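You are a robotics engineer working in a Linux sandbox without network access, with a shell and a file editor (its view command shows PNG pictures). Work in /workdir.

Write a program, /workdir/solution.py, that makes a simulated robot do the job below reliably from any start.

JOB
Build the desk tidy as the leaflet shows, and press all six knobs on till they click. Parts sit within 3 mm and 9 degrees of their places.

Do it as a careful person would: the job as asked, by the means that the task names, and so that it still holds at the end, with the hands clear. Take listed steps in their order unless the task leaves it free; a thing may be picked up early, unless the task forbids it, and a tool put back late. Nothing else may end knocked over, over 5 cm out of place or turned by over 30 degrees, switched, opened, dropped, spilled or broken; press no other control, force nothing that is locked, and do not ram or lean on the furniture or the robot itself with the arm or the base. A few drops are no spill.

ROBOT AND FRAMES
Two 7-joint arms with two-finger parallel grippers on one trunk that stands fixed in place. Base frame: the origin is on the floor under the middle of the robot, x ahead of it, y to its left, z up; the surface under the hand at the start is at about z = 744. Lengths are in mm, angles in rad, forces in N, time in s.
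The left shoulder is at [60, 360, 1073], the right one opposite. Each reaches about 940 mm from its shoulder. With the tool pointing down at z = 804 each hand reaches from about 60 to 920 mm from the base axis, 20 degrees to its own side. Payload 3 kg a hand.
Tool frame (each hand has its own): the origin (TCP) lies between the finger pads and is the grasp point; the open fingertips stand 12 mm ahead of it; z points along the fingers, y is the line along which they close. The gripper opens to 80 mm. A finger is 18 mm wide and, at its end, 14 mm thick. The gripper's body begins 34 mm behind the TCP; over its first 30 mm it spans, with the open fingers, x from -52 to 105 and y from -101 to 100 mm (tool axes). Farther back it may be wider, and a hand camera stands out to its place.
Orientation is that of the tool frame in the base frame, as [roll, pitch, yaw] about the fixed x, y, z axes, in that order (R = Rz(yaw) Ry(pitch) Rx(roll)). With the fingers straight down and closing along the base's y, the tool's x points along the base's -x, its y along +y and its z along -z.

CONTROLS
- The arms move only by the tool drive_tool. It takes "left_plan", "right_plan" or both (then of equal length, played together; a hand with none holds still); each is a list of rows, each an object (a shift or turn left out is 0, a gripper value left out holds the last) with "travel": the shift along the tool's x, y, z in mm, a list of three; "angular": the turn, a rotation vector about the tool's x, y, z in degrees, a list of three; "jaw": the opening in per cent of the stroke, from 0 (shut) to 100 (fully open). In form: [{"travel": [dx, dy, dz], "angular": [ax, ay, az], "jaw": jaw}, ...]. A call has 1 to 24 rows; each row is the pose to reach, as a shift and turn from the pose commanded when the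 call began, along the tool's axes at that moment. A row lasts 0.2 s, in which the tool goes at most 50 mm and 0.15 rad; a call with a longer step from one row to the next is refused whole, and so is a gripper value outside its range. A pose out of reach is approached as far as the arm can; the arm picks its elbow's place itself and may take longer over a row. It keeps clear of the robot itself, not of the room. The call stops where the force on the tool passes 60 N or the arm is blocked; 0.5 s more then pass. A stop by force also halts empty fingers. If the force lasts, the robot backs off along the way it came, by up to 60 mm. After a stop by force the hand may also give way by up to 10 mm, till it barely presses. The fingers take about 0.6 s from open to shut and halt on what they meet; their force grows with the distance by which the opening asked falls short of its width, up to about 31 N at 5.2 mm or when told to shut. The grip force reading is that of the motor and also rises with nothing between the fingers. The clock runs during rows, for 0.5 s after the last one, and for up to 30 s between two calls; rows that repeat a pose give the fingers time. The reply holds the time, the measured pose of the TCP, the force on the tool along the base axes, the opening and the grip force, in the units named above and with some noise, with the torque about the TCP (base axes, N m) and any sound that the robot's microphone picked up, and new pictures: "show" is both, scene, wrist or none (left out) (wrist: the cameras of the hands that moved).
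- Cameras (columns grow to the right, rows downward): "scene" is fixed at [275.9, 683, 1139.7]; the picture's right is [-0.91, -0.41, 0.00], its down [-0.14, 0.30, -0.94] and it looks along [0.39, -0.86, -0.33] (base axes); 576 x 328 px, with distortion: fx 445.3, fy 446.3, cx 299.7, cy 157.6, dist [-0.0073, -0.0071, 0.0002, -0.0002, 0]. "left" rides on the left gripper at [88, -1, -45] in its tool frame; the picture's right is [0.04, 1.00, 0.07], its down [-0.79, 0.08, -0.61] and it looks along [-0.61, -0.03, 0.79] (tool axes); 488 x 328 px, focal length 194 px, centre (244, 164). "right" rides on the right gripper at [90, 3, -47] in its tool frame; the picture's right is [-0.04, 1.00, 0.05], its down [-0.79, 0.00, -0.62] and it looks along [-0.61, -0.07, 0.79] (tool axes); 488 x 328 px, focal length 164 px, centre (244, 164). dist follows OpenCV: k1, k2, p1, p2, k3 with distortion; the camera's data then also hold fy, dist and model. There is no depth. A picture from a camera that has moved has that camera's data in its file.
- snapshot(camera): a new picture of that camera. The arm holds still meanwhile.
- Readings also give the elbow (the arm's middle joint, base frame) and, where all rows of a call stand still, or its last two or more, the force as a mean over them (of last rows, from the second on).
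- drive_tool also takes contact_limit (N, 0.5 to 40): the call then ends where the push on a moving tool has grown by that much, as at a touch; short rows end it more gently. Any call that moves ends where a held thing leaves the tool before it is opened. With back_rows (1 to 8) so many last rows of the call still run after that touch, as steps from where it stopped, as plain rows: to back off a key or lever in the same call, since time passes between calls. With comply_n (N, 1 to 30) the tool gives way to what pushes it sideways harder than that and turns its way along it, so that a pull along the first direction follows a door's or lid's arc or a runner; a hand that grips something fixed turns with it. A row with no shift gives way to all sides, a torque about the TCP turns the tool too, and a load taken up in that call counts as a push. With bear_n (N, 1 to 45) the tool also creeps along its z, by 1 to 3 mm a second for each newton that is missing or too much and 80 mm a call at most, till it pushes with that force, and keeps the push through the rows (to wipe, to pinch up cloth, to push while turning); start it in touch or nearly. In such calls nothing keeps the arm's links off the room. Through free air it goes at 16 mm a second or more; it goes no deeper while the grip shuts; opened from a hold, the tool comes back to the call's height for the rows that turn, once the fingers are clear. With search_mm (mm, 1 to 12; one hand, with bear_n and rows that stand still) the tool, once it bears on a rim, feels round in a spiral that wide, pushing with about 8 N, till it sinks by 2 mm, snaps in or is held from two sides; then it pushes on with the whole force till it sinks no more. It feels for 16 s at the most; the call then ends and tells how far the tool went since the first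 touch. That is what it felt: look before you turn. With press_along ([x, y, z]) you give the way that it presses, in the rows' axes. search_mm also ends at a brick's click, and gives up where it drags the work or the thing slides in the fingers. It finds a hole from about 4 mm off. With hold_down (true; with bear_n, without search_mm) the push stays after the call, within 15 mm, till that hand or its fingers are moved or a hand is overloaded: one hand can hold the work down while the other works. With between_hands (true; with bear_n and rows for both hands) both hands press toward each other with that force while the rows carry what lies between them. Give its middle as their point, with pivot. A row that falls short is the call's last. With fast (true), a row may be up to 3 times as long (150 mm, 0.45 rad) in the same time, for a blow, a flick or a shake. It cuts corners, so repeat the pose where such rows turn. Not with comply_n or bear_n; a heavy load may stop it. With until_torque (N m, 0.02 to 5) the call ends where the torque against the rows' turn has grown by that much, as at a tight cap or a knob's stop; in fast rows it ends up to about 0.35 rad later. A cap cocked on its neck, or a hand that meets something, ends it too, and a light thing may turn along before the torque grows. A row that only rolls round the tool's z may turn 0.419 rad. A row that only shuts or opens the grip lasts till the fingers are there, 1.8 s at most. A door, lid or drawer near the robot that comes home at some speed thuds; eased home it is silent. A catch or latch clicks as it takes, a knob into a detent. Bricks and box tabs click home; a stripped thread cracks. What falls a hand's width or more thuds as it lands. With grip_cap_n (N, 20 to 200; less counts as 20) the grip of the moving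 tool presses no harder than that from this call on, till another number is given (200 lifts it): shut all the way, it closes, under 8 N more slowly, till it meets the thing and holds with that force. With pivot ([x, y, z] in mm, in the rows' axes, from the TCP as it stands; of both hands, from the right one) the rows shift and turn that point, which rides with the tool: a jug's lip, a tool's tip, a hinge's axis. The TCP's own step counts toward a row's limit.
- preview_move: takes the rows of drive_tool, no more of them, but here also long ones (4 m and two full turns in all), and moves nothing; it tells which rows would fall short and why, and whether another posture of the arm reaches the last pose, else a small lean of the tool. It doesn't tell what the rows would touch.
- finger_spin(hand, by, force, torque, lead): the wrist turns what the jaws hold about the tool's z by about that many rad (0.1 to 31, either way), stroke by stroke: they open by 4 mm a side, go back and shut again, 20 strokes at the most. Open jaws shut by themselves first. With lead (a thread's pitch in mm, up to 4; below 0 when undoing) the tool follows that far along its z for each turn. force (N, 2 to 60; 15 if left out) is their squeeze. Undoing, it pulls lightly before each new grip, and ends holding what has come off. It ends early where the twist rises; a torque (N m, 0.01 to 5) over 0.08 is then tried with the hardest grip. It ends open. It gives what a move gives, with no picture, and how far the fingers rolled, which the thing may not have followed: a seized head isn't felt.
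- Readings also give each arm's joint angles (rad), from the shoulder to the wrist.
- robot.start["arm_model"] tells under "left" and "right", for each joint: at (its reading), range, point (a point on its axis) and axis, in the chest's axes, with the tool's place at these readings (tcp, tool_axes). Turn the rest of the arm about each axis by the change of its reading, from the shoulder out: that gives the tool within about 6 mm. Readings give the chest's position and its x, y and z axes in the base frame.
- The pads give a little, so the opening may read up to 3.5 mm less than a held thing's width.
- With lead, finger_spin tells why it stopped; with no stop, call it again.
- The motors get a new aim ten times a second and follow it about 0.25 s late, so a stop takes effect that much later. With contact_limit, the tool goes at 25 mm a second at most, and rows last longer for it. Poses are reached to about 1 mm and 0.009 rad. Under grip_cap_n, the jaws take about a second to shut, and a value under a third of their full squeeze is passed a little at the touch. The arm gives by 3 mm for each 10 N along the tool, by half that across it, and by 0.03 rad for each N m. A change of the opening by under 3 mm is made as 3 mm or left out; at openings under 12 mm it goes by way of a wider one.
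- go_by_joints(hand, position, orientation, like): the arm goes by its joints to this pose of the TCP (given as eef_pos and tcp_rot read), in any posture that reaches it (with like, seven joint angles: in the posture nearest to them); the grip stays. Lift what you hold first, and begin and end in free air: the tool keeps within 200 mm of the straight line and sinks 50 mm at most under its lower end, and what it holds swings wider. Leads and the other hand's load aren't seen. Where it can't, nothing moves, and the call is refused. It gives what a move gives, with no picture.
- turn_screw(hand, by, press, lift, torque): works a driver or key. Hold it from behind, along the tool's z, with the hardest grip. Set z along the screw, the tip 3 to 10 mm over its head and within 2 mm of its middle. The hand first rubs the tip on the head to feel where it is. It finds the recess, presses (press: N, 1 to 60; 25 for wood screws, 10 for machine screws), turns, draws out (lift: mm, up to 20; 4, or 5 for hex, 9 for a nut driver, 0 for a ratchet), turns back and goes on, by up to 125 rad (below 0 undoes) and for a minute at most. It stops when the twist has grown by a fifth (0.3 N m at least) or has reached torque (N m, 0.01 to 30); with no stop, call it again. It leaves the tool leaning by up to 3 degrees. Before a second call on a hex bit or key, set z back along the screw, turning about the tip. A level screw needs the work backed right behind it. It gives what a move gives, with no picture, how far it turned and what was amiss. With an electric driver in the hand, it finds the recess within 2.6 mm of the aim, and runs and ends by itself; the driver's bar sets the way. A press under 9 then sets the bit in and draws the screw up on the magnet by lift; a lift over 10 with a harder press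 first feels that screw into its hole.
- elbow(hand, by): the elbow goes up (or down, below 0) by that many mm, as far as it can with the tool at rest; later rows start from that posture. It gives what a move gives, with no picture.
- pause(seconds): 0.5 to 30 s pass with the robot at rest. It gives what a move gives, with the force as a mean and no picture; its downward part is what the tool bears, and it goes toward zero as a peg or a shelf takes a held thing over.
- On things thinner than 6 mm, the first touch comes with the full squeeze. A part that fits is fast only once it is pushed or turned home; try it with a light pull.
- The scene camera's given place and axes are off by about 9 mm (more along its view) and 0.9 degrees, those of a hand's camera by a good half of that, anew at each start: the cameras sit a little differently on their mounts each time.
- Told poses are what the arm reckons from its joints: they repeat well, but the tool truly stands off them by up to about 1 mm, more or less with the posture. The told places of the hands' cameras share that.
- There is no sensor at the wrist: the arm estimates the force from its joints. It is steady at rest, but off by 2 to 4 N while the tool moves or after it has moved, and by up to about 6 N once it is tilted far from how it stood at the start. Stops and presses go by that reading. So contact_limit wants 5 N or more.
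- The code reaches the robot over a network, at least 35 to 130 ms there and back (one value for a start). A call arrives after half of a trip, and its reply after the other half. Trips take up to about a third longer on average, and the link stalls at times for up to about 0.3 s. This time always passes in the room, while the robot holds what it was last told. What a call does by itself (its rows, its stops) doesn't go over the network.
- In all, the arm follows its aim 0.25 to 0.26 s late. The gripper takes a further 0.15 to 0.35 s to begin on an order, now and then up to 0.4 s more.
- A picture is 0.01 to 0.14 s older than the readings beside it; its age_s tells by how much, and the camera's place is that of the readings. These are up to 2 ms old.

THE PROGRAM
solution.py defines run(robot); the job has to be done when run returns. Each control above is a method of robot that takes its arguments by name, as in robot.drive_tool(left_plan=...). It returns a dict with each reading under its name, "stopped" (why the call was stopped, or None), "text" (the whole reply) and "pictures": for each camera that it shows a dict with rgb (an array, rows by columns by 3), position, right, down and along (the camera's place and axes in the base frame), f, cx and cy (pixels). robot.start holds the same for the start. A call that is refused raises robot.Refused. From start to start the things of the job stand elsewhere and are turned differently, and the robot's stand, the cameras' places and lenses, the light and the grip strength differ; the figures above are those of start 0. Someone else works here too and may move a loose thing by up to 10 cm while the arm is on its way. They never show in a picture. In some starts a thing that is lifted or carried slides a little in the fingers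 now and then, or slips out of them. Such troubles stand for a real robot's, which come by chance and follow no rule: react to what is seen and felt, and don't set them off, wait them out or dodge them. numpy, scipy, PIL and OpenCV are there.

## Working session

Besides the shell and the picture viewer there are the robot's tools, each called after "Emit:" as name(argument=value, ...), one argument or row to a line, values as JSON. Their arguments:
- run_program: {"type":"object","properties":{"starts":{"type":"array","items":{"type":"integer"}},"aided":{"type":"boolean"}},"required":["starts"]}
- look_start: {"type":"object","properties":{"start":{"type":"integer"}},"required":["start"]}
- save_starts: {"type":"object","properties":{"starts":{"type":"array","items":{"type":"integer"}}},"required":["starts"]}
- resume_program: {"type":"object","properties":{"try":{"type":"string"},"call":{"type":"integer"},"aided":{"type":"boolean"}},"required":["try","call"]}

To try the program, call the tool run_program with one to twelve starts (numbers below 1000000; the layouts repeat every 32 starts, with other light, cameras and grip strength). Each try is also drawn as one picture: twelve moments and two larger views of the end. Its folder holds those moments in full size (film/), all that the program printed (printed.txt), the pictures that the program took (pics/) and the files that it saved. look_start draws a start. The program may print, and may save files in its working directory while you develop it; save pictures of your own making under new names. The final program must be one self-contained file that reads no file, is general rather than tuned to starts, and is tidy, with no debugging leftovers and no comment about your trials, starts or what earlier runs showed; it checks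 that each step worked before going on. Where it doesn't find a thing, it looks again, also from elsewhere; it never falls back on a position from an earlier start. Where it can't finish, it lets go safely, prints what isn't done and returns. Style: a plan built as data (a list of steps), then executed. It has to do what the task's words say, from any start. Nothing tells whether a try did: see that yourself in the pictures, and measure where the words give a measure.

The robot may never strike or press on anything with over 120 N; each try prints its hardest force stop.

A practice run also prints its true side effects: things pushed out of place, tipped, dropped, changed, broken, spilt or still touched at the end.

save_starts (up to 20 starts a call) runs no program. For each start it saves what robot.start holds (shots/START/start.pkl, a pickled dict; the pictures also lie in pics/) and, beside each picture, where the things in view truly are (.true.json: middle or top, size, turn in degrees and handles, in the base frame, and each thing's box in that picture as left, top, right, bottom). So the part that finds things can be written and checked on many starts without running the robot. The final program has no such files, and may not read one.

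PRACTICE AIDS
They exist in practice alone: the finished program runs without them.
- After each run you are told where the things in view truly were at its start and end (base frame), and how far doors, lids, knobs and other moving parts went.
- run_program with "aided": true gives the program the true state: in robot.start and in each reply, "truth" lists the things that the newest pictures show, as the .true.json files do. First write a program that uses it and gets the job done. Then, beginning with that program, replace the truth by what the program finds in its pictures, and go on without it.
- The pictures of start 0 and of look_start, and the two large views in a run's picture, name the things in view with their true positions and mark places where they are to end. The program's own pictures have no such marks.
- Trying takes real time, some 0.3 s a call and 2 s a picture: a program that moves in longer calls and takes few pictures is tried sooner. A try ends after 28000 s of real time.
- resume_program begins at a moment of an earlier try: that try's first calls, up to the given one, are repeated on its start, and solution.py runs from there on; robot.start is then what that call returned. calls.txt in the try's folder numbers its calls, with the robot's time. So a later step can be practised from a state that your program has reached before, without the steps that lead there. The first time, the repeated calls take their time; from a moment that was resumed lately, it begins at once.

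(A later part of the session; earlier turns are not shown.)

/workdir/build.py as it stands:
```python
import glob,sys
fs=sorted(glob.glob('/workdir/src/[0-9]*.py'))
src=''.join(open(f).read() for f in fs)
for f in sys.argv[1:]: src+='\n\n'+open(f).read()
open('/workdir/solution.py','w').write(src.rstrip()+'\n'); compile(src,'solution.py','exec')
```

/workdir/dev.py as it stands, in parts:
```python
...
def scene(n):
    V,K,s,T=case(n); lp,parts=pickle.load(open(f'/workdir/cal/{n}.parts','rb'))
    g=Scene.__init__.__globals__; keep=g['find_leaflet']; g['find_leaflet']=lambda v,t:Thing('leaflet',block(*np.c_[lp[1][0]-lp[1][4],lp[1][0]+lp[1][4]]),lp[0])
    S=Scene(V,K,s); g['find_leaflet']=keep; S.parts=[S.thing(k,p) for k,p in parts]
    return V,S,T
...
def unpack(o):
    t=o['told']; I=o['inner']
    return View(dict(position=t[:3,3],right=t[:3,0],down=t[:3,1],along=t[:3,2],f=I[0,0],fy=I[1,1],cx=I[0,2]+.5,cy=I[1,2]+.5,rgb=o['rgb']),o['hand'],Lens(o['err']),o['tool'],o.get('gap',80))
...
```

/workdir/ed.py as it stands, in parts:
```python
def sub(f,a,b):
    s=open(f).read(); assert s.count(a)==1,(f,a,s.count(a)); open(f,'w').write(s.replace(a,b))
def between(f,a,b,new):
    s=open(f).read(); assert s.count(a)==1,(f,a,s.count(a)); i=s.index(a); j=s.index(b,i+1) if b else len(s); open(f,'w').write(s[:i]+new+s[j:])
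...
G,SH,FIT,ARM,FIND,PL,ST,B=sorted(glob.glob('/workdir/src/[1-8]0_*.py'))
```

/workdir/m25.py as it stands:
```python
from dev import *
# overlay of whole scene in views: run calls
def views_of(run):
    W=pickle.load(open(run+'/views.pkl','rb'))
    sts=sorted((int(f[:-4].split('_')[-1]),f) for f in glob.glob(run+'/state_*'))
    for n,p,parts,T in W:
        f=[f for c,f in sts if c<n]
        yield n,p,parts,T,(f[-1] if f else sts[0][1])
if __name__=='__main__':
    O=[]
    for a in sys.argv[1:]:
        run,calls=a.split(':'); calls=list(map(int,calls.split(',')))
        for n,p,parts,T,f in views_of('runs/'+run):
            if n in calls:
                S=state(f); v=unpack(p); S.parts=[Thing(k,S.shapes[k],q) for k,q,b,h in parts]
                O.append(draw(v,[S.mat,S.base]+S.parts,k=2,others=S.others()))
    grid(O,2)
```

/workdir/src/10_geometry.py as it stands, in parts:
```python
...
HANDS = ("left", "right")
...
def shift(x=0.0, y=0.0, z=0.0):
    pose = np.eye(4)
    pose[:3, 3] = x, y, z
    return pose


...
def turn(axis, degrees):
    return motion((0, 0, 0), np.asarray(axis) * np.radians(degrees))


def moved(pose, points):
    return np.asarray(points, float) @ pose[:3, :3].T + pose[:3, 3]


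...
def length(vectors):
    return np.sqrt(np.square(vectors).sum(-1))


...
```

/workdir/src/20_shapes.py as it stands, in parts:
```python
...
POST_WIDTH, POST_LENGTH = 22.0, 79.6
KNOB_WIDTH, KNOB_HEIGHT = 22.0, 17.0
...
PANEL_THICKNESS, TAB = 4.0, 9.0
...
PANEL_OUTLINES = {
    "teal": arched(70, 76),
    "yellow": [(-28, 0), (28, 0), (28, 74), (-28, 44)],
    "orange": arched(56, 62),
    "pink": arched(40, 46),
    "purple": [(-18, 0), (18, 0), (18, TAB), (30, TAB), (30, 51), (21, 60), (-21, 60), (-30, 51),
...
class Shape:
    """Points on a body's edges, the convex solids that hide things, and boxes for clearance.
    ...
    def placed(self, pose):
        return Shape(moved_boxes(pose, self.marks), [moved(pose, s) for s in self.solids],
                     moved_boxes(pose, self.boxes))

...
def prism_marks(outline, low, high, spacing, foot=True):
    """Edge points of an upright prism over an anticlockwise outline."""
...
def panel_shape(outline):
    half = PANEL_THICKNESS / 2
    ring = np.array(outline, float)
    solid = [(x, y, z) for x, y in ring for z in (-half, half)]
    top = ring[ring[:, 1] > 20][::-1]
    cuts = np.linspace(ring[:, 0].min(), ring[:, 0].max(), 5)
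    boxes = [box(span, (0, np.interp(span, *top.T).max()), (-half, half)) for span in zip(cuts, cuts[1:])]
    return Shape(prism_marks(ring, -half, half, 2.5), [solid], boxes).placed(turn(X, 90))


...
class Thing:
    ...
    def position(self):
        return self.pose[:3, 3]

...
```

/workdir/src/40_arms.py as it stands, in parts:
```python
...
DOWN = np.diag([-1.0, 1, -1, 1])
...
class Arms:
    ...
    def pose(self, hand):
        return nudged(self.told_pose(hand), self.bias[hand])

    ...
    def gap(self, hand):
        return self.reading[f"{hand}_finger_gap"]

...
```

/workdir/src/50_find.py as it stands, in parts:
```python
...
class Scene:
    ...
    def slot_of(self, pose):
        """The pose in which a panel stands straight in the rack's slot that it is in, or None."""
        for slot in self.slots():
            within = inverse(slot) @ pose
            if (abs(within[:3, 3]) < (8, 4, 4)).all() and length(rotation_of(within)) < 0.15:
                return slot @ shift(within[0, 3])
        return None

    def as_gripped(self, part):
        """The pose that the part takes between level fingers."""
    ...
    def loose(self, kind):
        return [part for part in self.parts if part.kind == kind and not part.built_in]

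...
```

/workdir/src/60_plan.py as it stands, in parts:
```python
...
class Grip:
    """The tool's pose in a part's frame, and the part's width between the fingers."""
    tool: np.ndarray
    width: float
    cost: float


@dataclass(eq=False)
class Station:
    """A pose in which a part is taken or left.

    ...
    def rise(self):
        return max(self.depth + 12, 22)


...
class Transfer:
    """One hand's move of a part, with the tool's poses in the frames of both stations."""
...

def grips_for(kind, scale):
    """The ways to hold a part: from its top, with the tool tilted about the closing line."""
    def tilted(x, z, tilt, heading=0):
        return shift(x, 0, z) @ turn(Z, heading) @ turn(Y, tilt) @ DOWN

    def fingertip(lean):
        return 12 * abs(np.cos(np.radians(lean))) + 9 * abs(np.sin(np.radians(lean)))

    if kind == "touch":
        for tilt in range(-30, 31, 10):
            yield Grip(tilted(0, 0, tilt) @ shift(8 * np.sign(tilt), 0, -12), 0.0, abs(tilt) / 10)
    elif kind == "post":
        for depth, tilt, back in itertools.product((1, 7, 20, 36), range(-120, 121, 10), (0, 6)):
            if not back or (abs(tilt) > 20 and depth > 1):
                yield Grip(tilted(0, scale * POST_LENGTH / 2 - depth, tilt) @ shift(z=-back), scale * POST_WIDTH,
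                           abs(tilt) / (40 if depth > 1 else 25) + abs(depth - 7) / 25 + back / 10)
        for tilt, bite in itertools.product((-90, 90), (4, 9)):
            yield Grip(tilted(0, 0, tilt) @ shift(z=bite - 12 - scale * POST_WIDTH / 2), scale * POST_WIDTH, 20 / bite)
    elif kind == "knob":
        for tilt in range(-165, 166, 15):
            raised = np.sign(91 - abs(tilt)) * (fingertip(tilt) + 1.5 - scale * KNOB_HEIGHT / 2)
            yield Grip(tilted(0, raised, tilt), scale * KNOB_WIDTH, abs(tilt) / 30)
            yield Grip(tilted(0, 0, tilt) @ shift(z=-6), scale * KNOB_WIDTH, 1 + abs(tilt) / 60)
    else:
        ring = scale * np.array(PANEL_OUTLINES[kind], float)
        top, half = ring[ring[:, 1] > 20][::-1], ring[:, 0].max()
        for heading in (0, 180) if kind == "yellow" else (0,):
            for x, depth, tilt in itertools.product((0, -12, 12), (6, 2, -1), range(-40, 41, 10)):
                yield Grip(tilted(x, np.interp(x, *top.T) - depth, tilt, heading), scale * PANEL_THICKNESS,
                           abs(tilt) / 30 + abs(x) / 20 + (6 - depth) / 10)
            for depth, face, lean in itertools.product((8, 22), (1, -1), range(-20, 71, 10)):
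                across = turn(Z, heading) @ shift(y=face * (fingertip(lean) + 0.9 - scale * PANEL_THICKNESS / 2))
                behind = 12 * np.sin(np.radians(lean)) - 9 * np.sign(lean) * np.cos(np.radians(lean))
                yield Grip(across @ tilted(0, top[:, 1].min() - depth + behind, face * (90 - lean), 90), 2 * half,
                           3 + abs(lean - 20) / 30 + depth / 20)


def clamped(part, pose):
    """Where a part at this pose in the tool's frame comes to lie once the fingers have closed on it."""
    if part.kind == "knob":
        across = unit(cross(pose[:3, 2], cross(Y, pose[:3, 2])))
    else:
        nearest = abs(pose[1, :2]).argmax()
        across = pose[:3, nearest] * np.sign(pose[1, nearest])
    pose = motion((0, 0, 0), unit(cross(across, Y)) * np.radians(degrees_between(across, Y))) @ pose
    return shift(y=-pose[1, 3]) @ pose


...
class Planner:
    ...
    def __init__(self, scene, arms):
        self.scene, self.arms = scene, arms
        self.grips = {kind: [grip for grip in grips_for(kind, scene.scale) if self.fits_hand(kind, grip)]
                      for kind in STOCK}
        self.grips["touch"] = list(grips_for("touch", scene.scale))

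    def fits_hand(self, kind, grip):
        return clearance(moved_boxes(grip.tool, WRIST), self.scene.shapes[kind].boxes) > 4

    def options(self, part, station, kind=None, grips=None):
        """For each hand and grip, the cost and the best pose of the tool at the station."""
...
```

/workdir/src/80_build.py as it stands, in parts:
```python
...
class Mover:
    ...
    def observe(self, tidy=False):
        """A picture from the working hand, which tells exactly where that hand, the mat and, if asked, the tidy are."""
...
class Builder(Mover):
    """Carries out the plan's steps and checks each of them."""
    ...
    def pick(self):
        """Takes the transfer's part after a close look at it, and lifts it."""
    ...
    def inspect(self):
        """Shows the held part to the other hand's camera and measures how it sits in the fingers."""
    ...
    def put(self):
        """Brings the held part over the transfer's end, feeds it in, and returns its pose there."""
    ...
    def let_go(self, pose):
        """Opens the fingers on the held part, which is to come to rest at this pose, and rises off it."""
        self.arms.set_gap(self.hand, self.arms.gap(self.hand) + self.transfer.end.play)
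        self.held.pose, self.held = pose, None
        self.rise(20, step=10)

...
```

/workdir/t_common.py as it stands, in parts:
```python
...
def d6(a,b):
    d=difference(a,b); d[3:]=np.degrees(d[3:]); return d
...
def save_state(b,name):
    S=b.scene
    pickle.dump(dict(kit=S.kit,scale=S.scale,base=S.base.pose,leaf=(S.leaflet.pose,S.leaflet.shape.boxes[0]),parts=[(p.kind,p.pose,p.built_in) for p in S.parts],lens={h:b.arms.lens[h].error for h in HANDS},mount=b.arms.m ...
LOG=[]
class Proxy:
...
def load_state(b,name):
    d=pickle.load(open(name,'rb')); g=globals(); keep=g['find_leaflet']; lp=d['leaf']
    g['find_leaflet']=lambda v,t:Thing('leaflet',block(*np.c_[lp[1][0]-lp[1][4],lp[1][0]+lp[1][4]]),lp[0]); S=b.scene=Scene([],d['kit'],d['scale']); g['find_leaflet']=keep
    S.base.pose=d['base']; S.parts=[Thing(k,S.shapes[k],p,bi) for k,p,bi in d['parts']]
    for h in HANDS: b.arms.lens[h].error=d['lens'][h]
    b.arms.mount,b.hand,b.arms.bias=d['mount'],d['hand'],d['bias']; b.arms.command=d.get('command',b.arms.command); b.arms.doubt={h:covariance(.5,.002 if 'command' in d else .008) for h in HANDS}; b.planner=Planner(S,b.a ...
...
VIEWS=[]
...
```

```bash
cd /workdir && cat dev.py m29.py ed.py brief.sh lg.py
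```

```text
import glob,pickle,sys,time
for _f in sorted(glob.glob('/workdir/src/[0-9]*.py')): exec(compile(open(_f).read(),_f,'exec'))
np.set_printoptions(precision=2,suppress=True,linewidth=200)
def draw(view,things,k=3,others=None,crop=None,col=(255,0,0)):
    im=cv2.resize(view.rgb.clip(0,255).astype('u1'),None,fx=k,fy=k,interpolation=cv2.INTER_CUBIC); A=[]
    for t in things:
        p,d=visible_marks(view,t,things if others is None else others)
        for u in project(view.matrix()@t.pose,p)[0]:
            q=np.round((u+.5)*k-.5).astype(int); cv2.circle(im,tuple(q),1 if k>2 else 0,col if t.kind not in('knob','pink','orange') else (0,255,0),-1); A.append(q)
    if crop:
        c=((project(view.matrix(),things[0].boxes[:,0].mean(0)[None])[0][0]+.5)*k); im=cv2.getRectSubPix(im,(crop,crop),tuple(np.round(c).clip(-3000,3000)+.5))
    return im[::-1,::-1,::-1].copy()
def grid(L,cols,f='/workdir/v/a.png'):
    L=list(L)
    while len(L)%cols: L.append(L[0]*0)
    cv2.imwrite(f,np.vstack([np.hstack(L[i:i+cols]) for i in range(0,len(L),cols)]))
def load_survey(path):
    out,T=pickle.load(open(path,'rb')); lens={h:Lens() for h in HANDS}; V=[]
    for o in out:
        t=o['told']; I=o['inner']
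        V.append(View(dict(position=t[:3,3],right=t[:3,0],down=t[:3,1],along=t[:3,2],f=I[0,0],fy=I[1,1],cx=I[0,2]+.5,cy=I[1,2]+.5,rgb=o['rgb']),o['hand'],lens[o['hand']],o['tool'],o.get('gap',80)))
    return V,T
def case(n):
    f,K,s,E=pickle.load(open(f'/workdir/cal/{n}.pkl','rb')); V,T=load_survey(f)
    for v in V: v.lens.error=E[v.hand]
    return V,K,s,T
CASES=sorted(int(f.split('/')[-1][:-4]) for f in glob.glob('/workdir/cal/*.pkl'))
def scene(n):
    V,K,s,T=case(n); lp,parts=pickle.load(open(f'/workdir/cal/{n}.parts','rb'))
    g=Scene.__init__.__globals__; keep=g['find_leaflet']; g['find_leaflet']=lambda v,t:Thing('leaflet',block(*np.c_[lp[1][0]-lp[1][4],lp[1][0]+lp[1][4]]),lp[0])
    S=Scene(V,K,s); g['find_leaflet']=keep; S.parts=[S.thing(k,p) for k,p in parts]
    return V,S,T
def facing(v,c,half=20,k=4,up=Z):
    d=unit(c-v.camera[:3,3]); r=unit(cross(d,up)); P=np.eye(4); P[:3,:3]=np.c_[cross(d,r),r,-d]; P[:3,3]=c
    a=np.arange(-half,half,1/k); return sample(v.rgb,project(v.matrix(),plane(P,a,a))[0],smooth=cv2.INTER_CUBIC).clip(0,255)[...,::-1].astype('u1').copy()
class FakeArms(Arms):
    def __init__(s,V):
        s.lens={v.hand:v.lens for v in V}; s.mount={v.hand:inverse(v.tool)@v.told for v in V}; s.aim=dict(REST)
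def tdesc(S,T):
    L=inverse(S.kit)@T; return '%s lean%d hd%d'%((L[:3,3]/S.scale).round().astype(int).tolist(),degrees_between(L[:3,2],-Z)*(1 if L[2,0]<0 else -1),np.degrees(np.arctan2(-L[0,1],L[1,1])))
def why(S,P,part,pose,play=14,n=8,rise=25):
    R=[]
    for hand in HANDS:
        for g in P.grips[part.kind]:
            for sy in symmetries(part.kind):
                T=pose@sy@g.tool
                if T[2,2]>-.25: continue
                p=posture(hand,T); B=moved_boxes(T,P.arms.boxes(hand,g.width+play))
                if p.stretch>730: continue
                c,b,o=min((clearance(b[None],o.boxes),i,o.kind) for i,b in enumerate(B) for o in S.others(part))
                R.append((min(c,3)-max(0,p.stretch-711)-(5 if p.strain>1e9 else 0),hand,tdesc(S,T),np.round([p.stretch,p.swivel,p.bend,p.roll]),round(c,1),b,o))
    for r in sorted(R,key=lambda r:-r[0])[:n]: print('    ',*r[1:])
def unpack(o):
    t=o['told']; I=o['inner']
    return View(dict(position=t[:3,3],right=t[:3,0],down=t[:3,1],along=t[:3,2],f=I[0,0],fy=I[1,1],cx=I[0,2]+.5,cy=I[1,2]+.5,rgb=o['rgb']),o['hand'],Lens(o['err']),o['tool'],o.get('gap',80))
def shape_of(kind,s): return (post_shape() if kind=='post' else knob_shape() if kind=='knob' else panel_shape(PANEL_OUTLINES[kind])).scaled(s)
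def state(name):
    d=pickle.load(open(name,'rb')); g=Scene.__init__.__globals__; keep=g['find_leaflet']; lp=d['leaf']
    g['find_leaflet']=lambda v,t:Thing('leaflet',block(*np.c_[lp[1][0]-lp[1][4],lp[1][0]+lp[1][4]]),lp[0]); S=Scene([],d['kit'],d['scale']); g['find_leaflet']=keep
    S.base.pose=d['base']; S.parts=[Thing(k,S.shapes[k],p,bi) for k,p,bi in d['parts']]
    A=S.arms=FakeArms([]); A.lens={h:Lens(d['lens'][h]) for h in HANDS}; A.mount=d['mount']; return S
from m25 import *
run=sys.argv[1]; kind=sys.argv[2]; calls=list(map(int,sys.argv[3:])); O=[]
for n,p,parts,T,f in views_of('runs/'+run):
    if n in calls:
        S=state(f); v=unpack(p); S.parts=[Thing(k,S.shapes[k],q) for k,q,b,h in parts]
        t=min((o for o in S.parts if o.kind==kind),key=lambda o:length(o.position-v.tool[:3,3]))
        P=np.vstack(t.shape.solids); mid=moved(t.pose,(P.min(0)+P.max(0))/2)
        print(n,v.hand,mid,[(x['centre'],x['yaw'],x['tilt']) for x in T or [] if kind in x['name'] and length(x['centre']-mid)<30],v.tool[:3,3])
        O.append(draw(v,[t],k=4,others=S.others(),crop=560))
grid(O,3)
def sub(f,a,b):
    s=open(f).read(); assert s.count(a)==1,(f,a,s.count(a)); open(f,'w').write(s.replace(a,b))
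def between(f,a,b,new):
    s=open(f).read(); assert s.count(a)==1,(f,a,s.count(a)); i=s.index(a); j=s.index(b,i+1) if b else len(s); open(f,'w').write(s[:i]+new+s[j:])
import glob
G,SH,FIT,ARM,FIND,PL,ST,B=sorted(glob.glob('/workdir/src/[1-8]0_*.py'))
#!/bin/bash
# only the unusual lines of the last N runs
for d in $(ls -d runs/* | tail -${1:-1}); do echo "== $d"; python - $d <<'P'
import sys,re
step='';n=0
for l in open(sys.argv[1]+'/printed.txt'):
    l=l.rstrip()
    if not l.strip() or 'untwist' in l or "'snap'" in l or 'push True' in l or 'steer' in l or re.search(r'contact"}$',l): continue
    if l.startswith('STEP'): cur=step=l; continue
    m=re.search(r'(refit \w+|hold) ([\d.]+)/(\d+) \[(.*)\]',l)
    if m:
        v=[abs(float(x)) for x in m[4].split()]
        if float(m[2])>.7 and int(m[3])>=8 and max(v[:3])<1.5 and max(v[3:])<3: continue
    m=re.search(r'lower ([-\d.]+) ([-\d.]+)',l)
    if m and float(m[1])<(1.5 if float(m[2])>0 else 3.6 if 'knob' in cur else 2): continue
    if m and 'post' in cur and 6<float(m[1])<10: continue
    if l.startswith(' pick') and 'STOP' not in l: step+=' |'+l; continue
    if step: print(step[:170]); step=''
    print(re.sub(' +',' ',l)[:190]); n+=1
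    if n>60: print('...'); break
P
done
import pickle,sys,numpy as np
np.set_printoptions(precision=2,suppress=True,linewidth=200)
run,h,a,b=sys.argv[1],{'l':'left','r':'right'}[sys.argv[2]],int(sys.argv[3]),int(sys.argv[4])
for n,k,o in pickle.load(open(run+'/log.pkl','rb')):
    if a<=n<=b and h+'_eef_pos' in o: print(n,k[:2],o['t'],o[h+'_eef_pos'],np.round(o[h+'_tcp_rot'],2),o[h+'_ft_force'],o[h+'_finger_gap'],np.array(o[h+'_joint angles']) if len(sys.argv)>5 else '')
```

```bash
cd /workdir && cat m25.py && python - <<'E'
from m25 import *
for n,p,parts,T,f in views_of('runs/019_start141'):
    if 308<n<450:
        v=unpack(p)
        for x in T or []:
            if 'yellow' in x['name'] and length(np.array(x['centre'])-v.tool[:3,3])<60:
                print(n,v.hand,x['centre'],x['yaw'],x['tilt'],'in tool',moved(inverse(v.tool),x['centre']),p['gap'])
print([x for x in T if 'yellow' in x['name']])
E
grep -n "WIDE2" runs/019_start141/printed.txt | cut -c1-100
```

```text
from dev import *
# overlay of whole scene in views: run calls
def views_of(run):
    W=pickle.load(open(run+'/views.pkl','rb'))
    sts=sorted((int(f[:-4].split('_')[-1]),f) for f in glob.glob(run+'/state_*'))
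    for n,p,parts,T in W:
        f=[f for c,f in sts if c<n]
        yield n,p,parts,T,(f[-1] if f else sts[0][1])
if __name__=='__main__':
    O=[]
    for a in sys.argv[1:]:
        run,calls=a.split(':'); calls=list(map(int,calls.split(',')))
        for n,p,parts,T,f in views_of('runs/'+run):
            if n in calls:
                S=state(f); v=unpack(p); S.parts=[Thing(k,S.shapes[k],q) for k,q,b,h in parts]
                O.append(draw(v,[S.mat,S.base]+S.parts,k=2,others=S.others()))
    grid(O,2)
313 right [511.0, 210.0, 797.0] 95.0 0 in tool [-0.88 -0.57 39.31] 17.4
318 right [652.0, 108.0, 902.0] 5.0 0 in tool [-1.72  0.36 14.4 ] 3.6
339 right [434.0, -40.0, 996.0] 0.0 1 in tool [-3.84  0.24 13.91] 3.6
341 right [511.0, 210.0, 901.0] 95.0 0 in tool [-4.56 -0.6  13.64] 3.6
344 right [510.0, 210.0, 821.0] 95.0 0 in tool [-4.66  0.29 13.17] 3.6
357 right [510.0, 210.0, 797.0] 95.0 0 in tool [-0.55 -0.   39.07] 18.8
362 right [653.0, 107.0, 902.0] 5.0 0 in tool [-1.62 -0.16 14.08] 3.6
383 right [435.0, -40.0, 997.0] 0.0 0 in tool [-5.14 -0.23 12.58] 3.6
385 right [510.0, 210.0, 901.0] 95.0 0 in tool [-5.03 -0.43 12.72] 3.6
388 right [510.0, 211.0, 822.0] 95.0 0 in tool [-6.17 -0.21 12.03] 3.6
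401 right [510.0, 211.0, 797.0] 95.0 0 in tool [-1.53  0.46 39.47] 18.8
406 right [654.0, 107.0, 902.0] 4.0 0 in tool [-1.71 -0.62 14.66] 3.6
427 right [433.0, -40.0, 996.0] 0.0 0 in tool [-3.13 -0.26 14.19] 3.6
429 right [510.0, 210.0, 901.0] 94.0 0 in tool [-3.05 -0.27 14.39] 3.6
432 right [510.0, 210.0, 821.0] 94.0 0 in tool [-3.22  0.31 14.49] 3.6
445 right [511.0, 212.0, 797.0] 95.0 1 in tool [-2.39 -0.76 38.87] 18.8
[{'name': 'yellow tidy panel', 'centre': [510.0, 211.0, 902.0], 'size': [53.0, 4.0, 70.0], 'yaw': 95.0, 'tilt': 1, 'foot_top_z': [867.0, 937.0]}, {'name': 'yellow tidy panel', 'centre': [710.0, -134.0, 797.0], 'size': [53.0, 4.0, 70.0], 'yaw': 95.0, 'tilt': 0, 'foot_top_z': [762.0, 832.0]}]
122:  #339 WIDE2 0.87/121 [-3.48  0.08 -1.82  0.   -0.32  0.27]
146:  #383 WIDE2 0.89/121 [-4.05 -0.1  -2.11  0.03 -0.46  0.13]
170:  #427 WIDE2 0.88/121 [-2.35 -0.19 -0.87  0.06 -0.1   0.07]
195:  #471 WIDE2 0.85/117 [-3.77 -0.12 -1.69  0.06 -0.68  0.14]
223:  #522 WIDE2 0.86/116 [-4.07  0.1  -1.63  0.02 -1.15  0.27]
248:  #566 WIDE2 0.91/121 [-3.84 -0.01 -1.88  0.05  0.21  0.13]
273:  #610 WIDE2 0.90/121 [-4.44  0.07 -2.36  0.04 -0.21  0.17]
302:  #659 WIDE2 0.92/122 [-3.24 -0.06 -0.35  0.03  0.23  0.16]
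327:  #703 WIDE2 0.86/118 [-5.69 -0.1  -2.9   0.04  0.12  0.23]
```

```bash
cd /workdir && cat > t_creep.py <<'E'
def run(robot):
    r=Proxy(robot); b=Builder(r); load_state(b,'/workdir/runs/019_start141/state_8_308.pkl'); r.n=308; S=b.scene
    try:
      for kind,x,depth,tilt in [('yellow',0,6,0),('yellow',0,13,0),('yellow',0,1,0),('yellow',0,6,-28),('yellow',0,-2,0),('orange',0,6,0),('pink',0,6,0),('purple',0,6,0),('orange',12,6,20)]:
        part=max(S.loose(kind),key=lambda p:-p.position[0]); ring=S.scale*np.array(PANEL_OUTLINES[kind],float); top=ring[ring[:,1]>20][::-1]
        g=Grip(shift(x,0,np.interp(x,*top.T)-depth)@turn(Y,tilt)@DOWN,S.scale*4,0)
        st=Station(S.as_gripped(part),13,14,(0,),taken=True); c,T=b.planner.options(part,st,grips=[g]); h=1 if c[1,0]<np.inf else 0
        print('====',kind,x,depth,tilt,c.ravel())
        if c[h,0]==np.inf: continue
        take=inverse(st.pose)@T[h,0]; b.transfer=Transfer(part,HANDS[h],g,st,take,Station(S.slot_of(part.pose),13),take,0)
        b.pick(); b.rise(60); i0=b.in_hand
        for k in range(3):
            v=b.observe(); t=min(r.truth,key=lambda t:length(t['centre']-part.middle)); print('  T',r.n,b.arms.reading['t'],moved(inverse(v.tool),t['centre']),t['tilt'],b.arms.gap(b.hand),b.arms.reading[b.hand+'_grasp_force'])
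            if k<2: b.arms.reading=r.pause(seconds=20)
        b.inspect(); print('  RESULT',d6(b.in_hand,i0)); b.let_go(b.put())
    finally: pickle.dump(VIEWS,open('views.pkl','wb')); pickle.dump(LOG,open('log.pkl','wb')); save_state(b,'state_8_308.pkl')
    print(' '*2500)
E
python build.py t_common.py t_creep.py && python -c "import solution"; ls runs/019_start141/state*
```

```text
runs/019_start141/state_0_68.pkl
runs/019_start141/state_1_91.pkl
runs/019_start141/state_2_113.pkl
runs/019_start141/state_3_134.pkl
runs/019_start141/state_4_174.pkl
runs/019_start141/state_5_248.pkl
runs/019_start141/state_6_268.pkl
runs/019_start141/state_7_288.pkl
runs/019_start141/state_8_308.pkl
```

Emit:
resume_program(
  try="019_start141",
  call=308,
  aided=true,
)

```text
start 141: the program ran to its end; ended at 1290 s after 299 calls; force stops 0; side effects: the hand isn't clear of tidy panel; picture: runs/020_start141/film.png
truly, at the start (base frame, mm): grooved post middle [474.0, 290.0, 797.0], turned 118.0 degrees; grooved post middle [440.0, 157.0, 787.0], turned 99.0 degrees; grooved post middle [795.0, 277.0, 760.0], turned 87.0 degrees; grooved post middle [505.0, -146.0, 797.0], turned 10.0 degrees; grooved post middle [510.0, -201.0, 797.0], turned -116.0 degrees; grooved post middle [710.0, -283.0, 787.0], turned -38.0 degrees; teal tidy panel middle [567.0, 214.0, 798.0], turned -85.0 degrees; teal tidy panel middle [653.0, -139.0, 798.0], turned 95.0 degrees; yellow tidy panel middle [511.0, 210.0, 797.0], turned 95.0 degrees; yellow tidy panel middle [710.0, -134.0, 797.0], turned 95.0 degrees; orange tidy panel middle [680.0, 224.0, 791.0], turned 95.0 degrees; purple divider middle [540.0, -148.0, 791.0], turned 95.0 degrees; pink tidy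 panel middle [597.0, -144.0, 784.0], turned 95.0 degrees; pink tidy panel middle [624.0, 219.0, 784.0], turned -85.0 degrees; raspberry knob middle [458.0, 357.0, 757.0], turned -19.0 degrees; raspberry knob middle [485.0, 69.0, 767.0], turned 153.0 degrees
truly, at the end (base frame, mm): grooved post middle [618.0, 105.0, 808.0], turned 95.0 degrees; grooved post middle [624.0, 38.0, 808.0], turned 95.0 degrees; grooved post middle [689.0, 44.0, 808.0], turned -173.0 degrees; grooved post middle [684.0, 110.0, 808.0], turned 4.0 degrees; grooved post middle [629.0, -28.0, 808.0], turned -86.0 degrees; grooved post middle [695.0, -22.0, 808.0], turned -85.0 degrees; teal tidy panel middle [686.0, 77.0, 807.0], turned -85.0 degrees; teal tidy panel middle [693.0, 11.0, 807.0], turned 95.0 degrees; yellow tidy panel middle [511.0, 209.0, 797.0], turned 95.0 degrees; yellow tidy panel middle [710.0, -134.0, 797.0], turned 95.0 degrees; orange tidy panel middle [680.0, 224.0, 791.0], turned 95.0 degrees; purple divider middle [540.0, -149.0, 791.0], turned 95.0 degrees; pink tidy panel middle [597.0, -143.0, 784.0], turned 95.0 degrees; pink tidy panel middle [624.0, 219.0, 784.0], turned -85.0 degrees; raspberry knob middle [458.0, 357.0, 757.0], turned -19.0 degrees; raspberry knob middle [485.0, 69.0, 767.0], turned 153.0 degrees
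```

```bash
cd /workdir && grep -E "====|  T |RESULT" runs/020_start141/printed.txt | cut -c1-110
```

```text
==== yellow 0 6 0 [inf 0.8]
  T 318 523.1 [-0.86 -0.31 14.33] 0 3.6 53.9
  T 320 543.7 [-4.45 -0.28 12.57] 1 3.6 54.4
  T 322 564.3 [-7.5  -0.57 11.57] 1 3.6 53.6
  RESULT [-8.88 -0.17 -3.82  0.04 -1.15  0.12]
==== yellow 0 13 0 [inf 0.8]
  T 350 605.9 [-1.94  0.4   7.71] 0 3.9 53.8
  T 352 626.5 [-1.77  0.33  7.59] 0 3.9 54.2
  T 354 647.1 [-1.74  0.34  7.61] 0 3.9 54.0
  RESULT [-1.2  -0.32 -0.83 -0.02  0.47  0.11]
==== yellow 0 1 0 [inf 0.8]
  T 382 688.1 [-0.42  0.03 19.23] 1 3.1 53.7
  T 384 708.7 [-0.04 -0.82 19.79] 1 3.1 54.1
  T 386 729.3 [-0.05 -0.8  19.77] 1 3.1 54.1
  RESULT [-0.49 -0.46 -0.86  0.23 -0.41 -0.34]
==== yellow 0 6 -28 [ inf 1.29]
  T 414 772.1 [ 7.66 -0.04 12.8 ] 0 3.9 53.7
  T 416 792.7 [ 7.49 -0.13 12.26] 0 3.9 54.0
  T 418 813.3 [ 7.47 -0.14 12.27] 0 3.9 54.2
  RESULT [ 0.97 -0.25 -0.79  0.07  0.32 -0.05]
==== yellow 0 -2 0 [inf 0.8]
  T 448 857.9 [ 1.   -0.6  22.73] 0 2.8 54.1
  T 450 878.5 [-0.06 -0.58 22.46] 0 2.8 54.4
  T 452 899.1 [-0.06 -0.58 22.45] 0 2.8 53.6
  RESULT [ 0.12 -0.16 -0.45  0.1  -0.19 -0.07]
==== orange 0 6 0 [0.8 inf]
  T 482 949.2 [ 0.17  0.25 22.09] 0 3.9 54.0
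  T 484 969.8 [ 0.16 -0.03 22.66] 0 3.9 54.2
  T 486 990.4 [ 0.14 -0.03 22.66] 0 3.9 53.9
  RESULT [-0.16 -0.48 -0.81  0.22 -0.51 -0.31]
==== pink 0 6 0 [0.8 0.8]
  T 517 1041.7 [ 0.15 -0.26 14.89] 0 3.9 54.2
  T 519 1062.3 [-0.41 -0.2  15.26] 0 3.9 54.2
  T 521 1082.8 [-0.41 -0.2  15.28] 0 3.9 53.6
  RESULT [ 0.14 -0.13  0.65  0.05  0.24 -0.04]
==== purple 0 6 0 [0.8  1.08]
  T 549 1124.5 [-0.38 -0.25 22.18] 0 3.9 53.8
  T 551 1145.1 [-0.19 -0.2  22.21] 0 3.9 54.4
  T 553 1165.7 [-0.18 -0.19 22.2 ] 0 3.9 53.9
  RESULT [ 0.35  0.   -0.26  0.04  0.36  0.12]
==== orange 12 6 20 [0.96  inf]
  T 584 1218.2 [ 3.23 -0.35 23.93] 0 3.9 54.5
  T 586 1238.8 [ 3.3   0.63 23.92] 0 3.9 54.2
  T 588 1259.3 [ 3.31  0.65 23.93] 0 3.9 53.8
  RESULT [-0.48 -0.07 -0.65  0.12  0.37 -0.02]
```

```bash
cd /workdir
for r in 019_start128 018_start128 018_start130 018_start141 018_start155 017_start141 017_start147 017_start129 017_start138; do echo $r $(grep -c "^ pick" runs/$r/printed.txt) $(grep -c "slipped out" runs/$r/printed.txt) $(grep -c "SLID" runs/$r/printed.txt); done; grep -B4 "slipped out" runs/019_start128/printed.txt | cut -c1-150
```

```text
019_start128 19 5 4
018_start128 8 0 17
018_start130 16 0 18
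018_start141 7 0 0
018_start155 20 0 0
017_start141 8 1 0
017_start147 23 0 0
017_start129 20 0 0
017_start138 22 0 0
 pick right 1.6 [-104, -110, 72] lean0 hd27 -> [15, 0, 84] lean0 hd0  t=267
  #160 refit post 0.97/117 [ 0.25 -0.05 -0.02 -0.35]
  #162 refit post 0.98/104 [ 0.43  0.09 -0.03 -0.31]
    #166 {'stopped': 'stopped in row 5 (right hand): the held thing left the tool; the commanded pose is now the measured one'}
front middle post: the post part slipped out of the fingers
--
 pick right 1.9 [-111, -358, 62] lean9 hd152 -> [14, 71, 84] lean9 hd0  t=478
  #296 refit post 0.96/117 [ 0.19 -0.13 -0.02 -0.63]
  #298 refit post 0.99/100 [ 0.17 -0.09 -0.07 -0.55]
    #302 {'stopped': 'stopped in row 20 (right hand): the held thing left the tool; the commanded pose is now the measured one', 'heard': 'thud'}
front left post: the post part slipped out of the fingers
--
 pick right 8.5 [-142, 30, 17] lean-50 hd179 -> [10, 71, 89] lean39 hd0  t=561
  #338 refit post 1.00/91 [ 0.15 -0.26  0.01 -0.18]
  #340 refit post 0.93/72 [ 0.03  0.12 -0.02  0.03]
    #344 {'stopped': 'stopped in row 5 (right hand): the held thing left the tool; the commanded pose is now the measured one'}
front left post: the post part slipped out of the fingers
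--
 pick left 1.6 [-105, -50, 72] lean0 hd-59 -> [14, 71, 84] lean0 hd0  t=638
  #383 refit post 0.87/114 [-0.4   1.97  0.01 -0.36]
  #385 refit post 0.96/114 [-0.97  2.39 -0.04  0.33]
    #389 {'stopped': 'stopped in row 4 (left hand): the held thing left the tool; the commanded pose is now the measured one'}
front left post: the post part slipped out of the fingers
--
 pick right 1.7 [90, -190, 55] lean0 hd90 -> [50, -70, 64] lean0 hd0  t=901
  #528 refit yellow 0.97/74 [ 0.33 -0.12 -0.    0.03]
  #530 refit yellow 0.87/38 [-0.23  0.06  0.    0.18]
    #534 {'stopped': 'stopped in row 12 (right hand): the held thing left the tool; the commanded pose is now the measured one', 'heard': 'thud'}
right yellow side panel: the yellow part slipped out of the fingers
```

```bash
cd /workdir && tail -8 runs/019_start128/printed.txt | cut -c1-200; python - <<'E'
from m25 import *
print([ (n,p['hand']) for n,p,parts,T,f in views_of('runs/019_start128') if n>530])
E
python m25.py 019_start128:540,544
```

```text
right yellow side panel: no hand gets at it
right yellow side panel: no hand gets at it
right yellow side panel: no hand gets at it
right yellow side panel: no hand gets at it
right yellow side panel: no hand gets at it
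right yellow side panel: no hand gets at it
TROUBLE it failed too often
                                                                                                                                                                                                        
[(538, 'right'), (540, 'right'), (542, 'right'), (544, 'right'), (546, 'right')]
```

View /workdir/v/a.png

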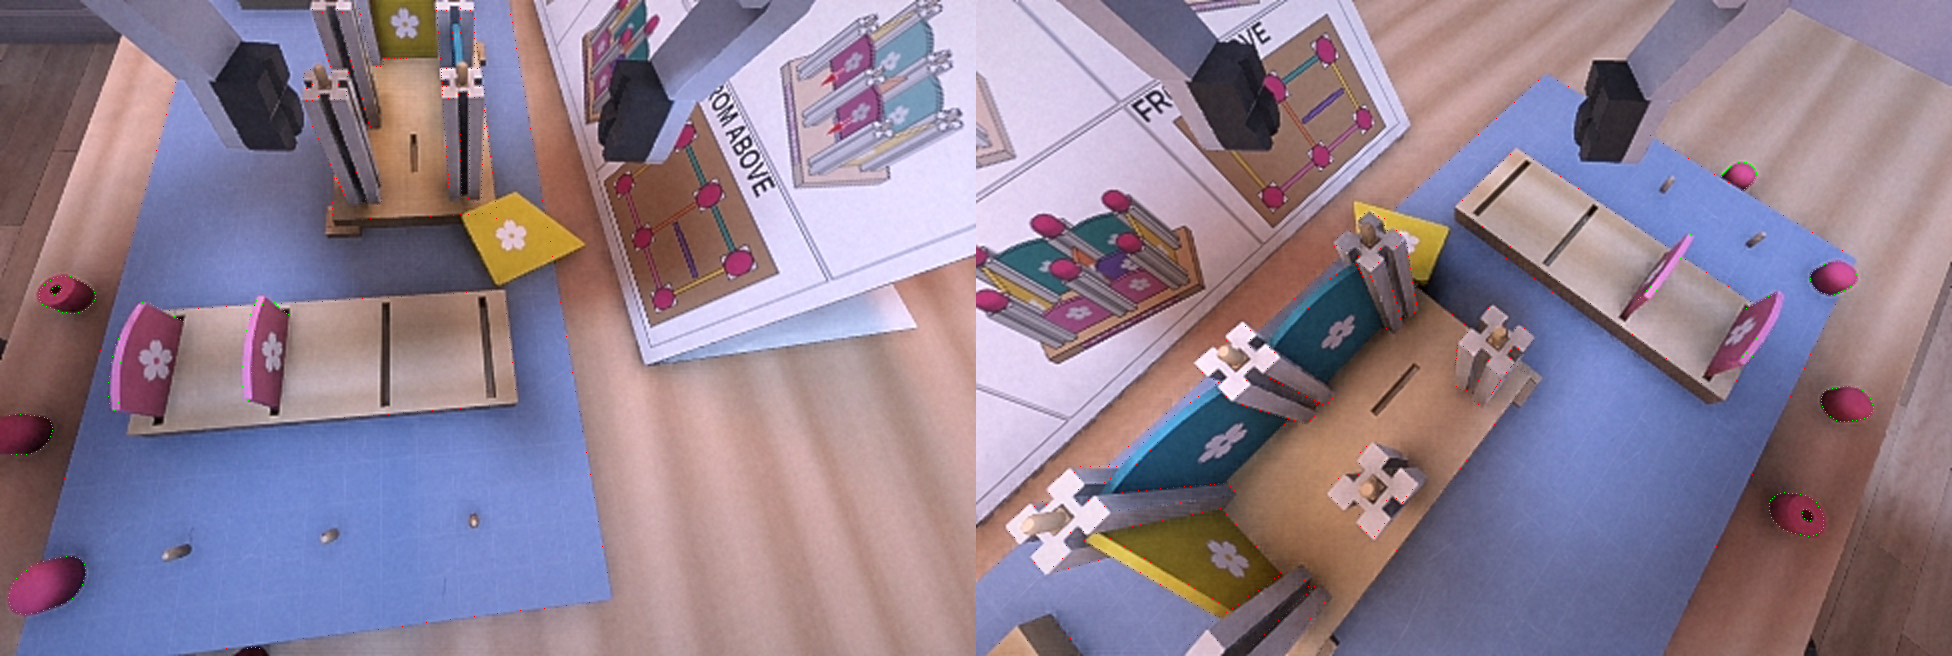

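```bash
cd /workdir && rm -rf src_bak2 && cp -r src src_bak2 && python - <<'E'
from ed import *
between(PL,'def grips_for(kind, scale):','def clamped(', '''def tilted(x, z, tilt, heading=0):
    """A pose of the tool that points down a part's z, but for a tilt about the closing line."""
    return shift(x, 0, z) @ turn(Z, heading) @ turn(Y, tilt) @ DOWN


def fingertip(tilt):
    """How far the fingers of a tilted tool reach below the TCP."""
    return 12 * abs(np.cos(np.radians(tilt))) + 9 * abs(np.sin(np.radians(tilt)))


def touch_grips():
    for tilt in range(-60, 61, 10):
        yield Grip(tilted(0, 0, tilt) @ shift(8 * np.sign(tilt), 0, -12), 0.0, abs(tilt) / 10)


def post_grips(scale):
    for depth, tilt, back in itertools.product((1, 7, 20, 36), range(-120, 121, 10), (0, 6)):
        if not back or (abs(tilt) > 20 and depth > 1):
            yield Grip(tilted(0, scale * POST_LENGTH / 2 - depth, tilt) @ shift(z=-back), scale * POST_WIDTH,
                       abs(tilt) / (40 if depth > 1 else 25) + abs(depth - 7) / 25 + back / 10)
    for tilt, bite in itertools.product((-90, 90), (4, 9)):
        yield Grip(tilted(0, 0, tilt) @ shift(z=bite - 12 - scale * POST_WIDTH / 2), scale * POST_WIDTH, 20 / bite)


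def knob_grips(scale):
    for tilt in range(-165, 166, 15):
        raised = np.sign(91 - abs(tilt)) * (fingertip(tilt) + 1.5 - scale * KNOB_HEIGHT / 2)
        yield Grip(tilted(0, raised, tilt), scale * KNOB_WIDTH, abs(tilt) / 30)
        yield Grip(tilted(0, 0, tilt) @ shift(z=-6), scale * KNOB_WIDTH, 1 + abs(tilt) / 60)


def panel_grips(kind, scale):
    """By the faces, with the whole pads or with their tips; or, for a lying panel, by the side edges."""
    ring = scale * np.array(PANEL_OUTLINES[kind], float)
    top, thickness = ring[ring[:, 1] > 20][::-1], scale * PANEL_THICKNESS
    for heading in (0, 180) if kind == "yellow" else (0,):
        for x, tilt in itertools.product((0, -12, 12), range(-40, 41, 10)):
            heels = moved(tilted(x, 0, tilt, heading), [(-9, 0, -6), (9, 0, -6)])
            covered, rim = min(np.interp(heels[:, 0], *top.T) - heels[:, 2]), np.interp(x, *top.T)
            for z, cost in ((covered, 0), (rim, 1.5)):
                yield Grip(tilted(x, z, tilt, heading), thickness, cost + abs(tilt) / 30 + abs(x) / 20)
        for depth, face, tilt in itertools.product((8, 24), (1, -1), range(-50, 61, 10)):
            across = turn(Z, heading) @ shift(y=face * (fingertip(tilt) + 0.9 - thickness / 2))
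            behind = 12 * np.sin(np.radians(tilt)) - 9 * np.sign(tilt) * np.cos(np.radians(tilt))
            yield Grip(across @ tilted(0, top[:, 1].min() - depth + behind, face * (90 - tilt), 90),
                       np.ptp(ring[:, 0]), 3 + abs(tilt) / 15 - depth / 20, grope=3.0)


''')
sub(PL,'''    """The tool's pose in a part's frame, and the part's width between the fingers."""
    tool: np.ndarray
    width: float
    cost: float
''','''    """The tool's pose in a part's frame, and the part's width between the fingers.

    The fingers feel for the ground under the part as far as `grope` below that pose.
    """
    tool: np.ndarray
    width: float
    cost: float
    grope: float = 0.0
''')
between(PL,'        self.grips = {kind: [grip for','    def fits_hand','''        grips = {kind: panel_grips(kind, scene.scale) for kind in PANEL_OUTLINES}
        grips.update(post=post_grips(scene.scale), knob=knob_grips(scene.scale))
        self.grips = {kind: [grip for grip in grips[kind] if self.fits_hand(kind, grip)] for kind in grips}
        self.grips["touch"] = list(touch_grips())

''')
sub(SH,'''    return Shape(prism_marks(ring, -half, half, 2.5), [solid], boxes).placed(turn(X, 90))''',
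'''    marks = np.array(prism_marks(ring, -half, half, 2.5))
    tips = Shape(marks[abs(marks[:, 1, 2]) > 0.5])
    shape = sum((tips.placed(shift(z=z)) for z in (-0.8, -0.4, 0.4, 0.8)), Shape(marks, [solid], boxes))
    return shape.placed(turn(X, 90))''')
E
cat m16.py; ls runs/019_start130/state* runs/018_start155/state* runs/017_start1*/state_6* runs/017_start1*/state_14*
```

```text
from dev import *
for n in [int(a) for a in sys.argv[1:]] or CASES:
    V,S,T=scene(n); P=Planner(S,FakeArms(V)); t0=time.time(); out=''
    for st in PLAN:
        goal=Station(S.place(*st.seat,st.heading),st.depth*S.scale+14,5,{'knob':(0,),'purple':(0,3)}.get(st.kind,(0,5,10)))
        for k in range(4):
            loose=[p for p in S.parts if p.kind==st.kind and not p.built_in]
            try: tr=P.choose(loose,goal)
            except Trouble as e: print('  FAIL',st.name,[tdesc(S,p.pose) for p in loose]); break
            out+='%s%s%.0f '%(st.kind[:2],tr.hand[0].upper(),tr.cost)
            if tr.cost>7 or tr.end is not goal: print('  ',st.name,tr.hand,round(tr.cost,1),tdesc(S,tr.take),'->',tdesc(S,tr.leave))
            tr.part.pose=tr.end.pose
            if tr.end is goal: tr.part.built_in=True; break
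    print(n,out,round(time.time()-t0))
runs/017_start129/state_14_377.pkl
runs/017_start129/state_6_201.pkl
runs/017_start138/state_14_441.pkl
runs/017_start138/state_6_249.pkl
runs/017_start147/state_14_460.pkl
runs/017_start147/state_6_284.pkl
runs/018_start155/state_0_68.pkl
runs/018_start155/state_10_314.pkl
runs/018_start155/state_11_347.pkl
runs/018_start155/state_12_376.pkl
runs/018_start155/state_13_398.pkl
runs/018_start155/state_14_418.pkl
runs/018_start155/state_15_441.pkl
runs/018_start155/state_16_474.pkl
runs/018_start155/state_17_501.pkl
runs/018_start155/state_18_533.pkl
runs/018_start155/state_19_568.pkl
runs/018_start155/state_1_93.pkl
runs/018_start155/state_20_614.pkl
runs/018_start155/state_2_116.pkl
runs/018_start155/state_3_138.pkl
runs/018_start155/state_4_159.pkl
runs/018_start155/state_5_180.pkl
runs/018_start155/state_6_207.pkl
runs/018_start155/state_7_238.pkl
runs/018_start155/state_8_259.pkl
runs/018_start155/state_9_287.pkl
runs/019_start130/state_0_68.pkl
runs/019_start130/state_10_332.pkl
runs/019_start130/state_11_356.pkl
runs/019_start130/state_12_377.pkl
runs/019_start130/state_13_397.pkl
runs/019_start130/state_14_418.pkl
runs/019_start130/state_15_474.pkl
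runs/019_start130/state_16_496.pkl
runs/019_start130/state_17_524.pkl
runs/019_start130/state_18_546.pkl
runs/019_start130/state_19_569.pkl
runs/019_start130/state_1_111.pkl
runs/019_start130/state_20_592.pkl
runs/019_start130/state_2_159.pkl
runs/019_start130/state_3_183.pkl
runs/019_start130/state_4_204.pkl
runs/019_start130/state_5_226.pkl
runs/019_start130/state_6_247.pkl
runs/019_start130/state_7_269.pkl
runs/019_start130/state_8_289.pkl
runs/019_start130/state_9_309.pkl
```

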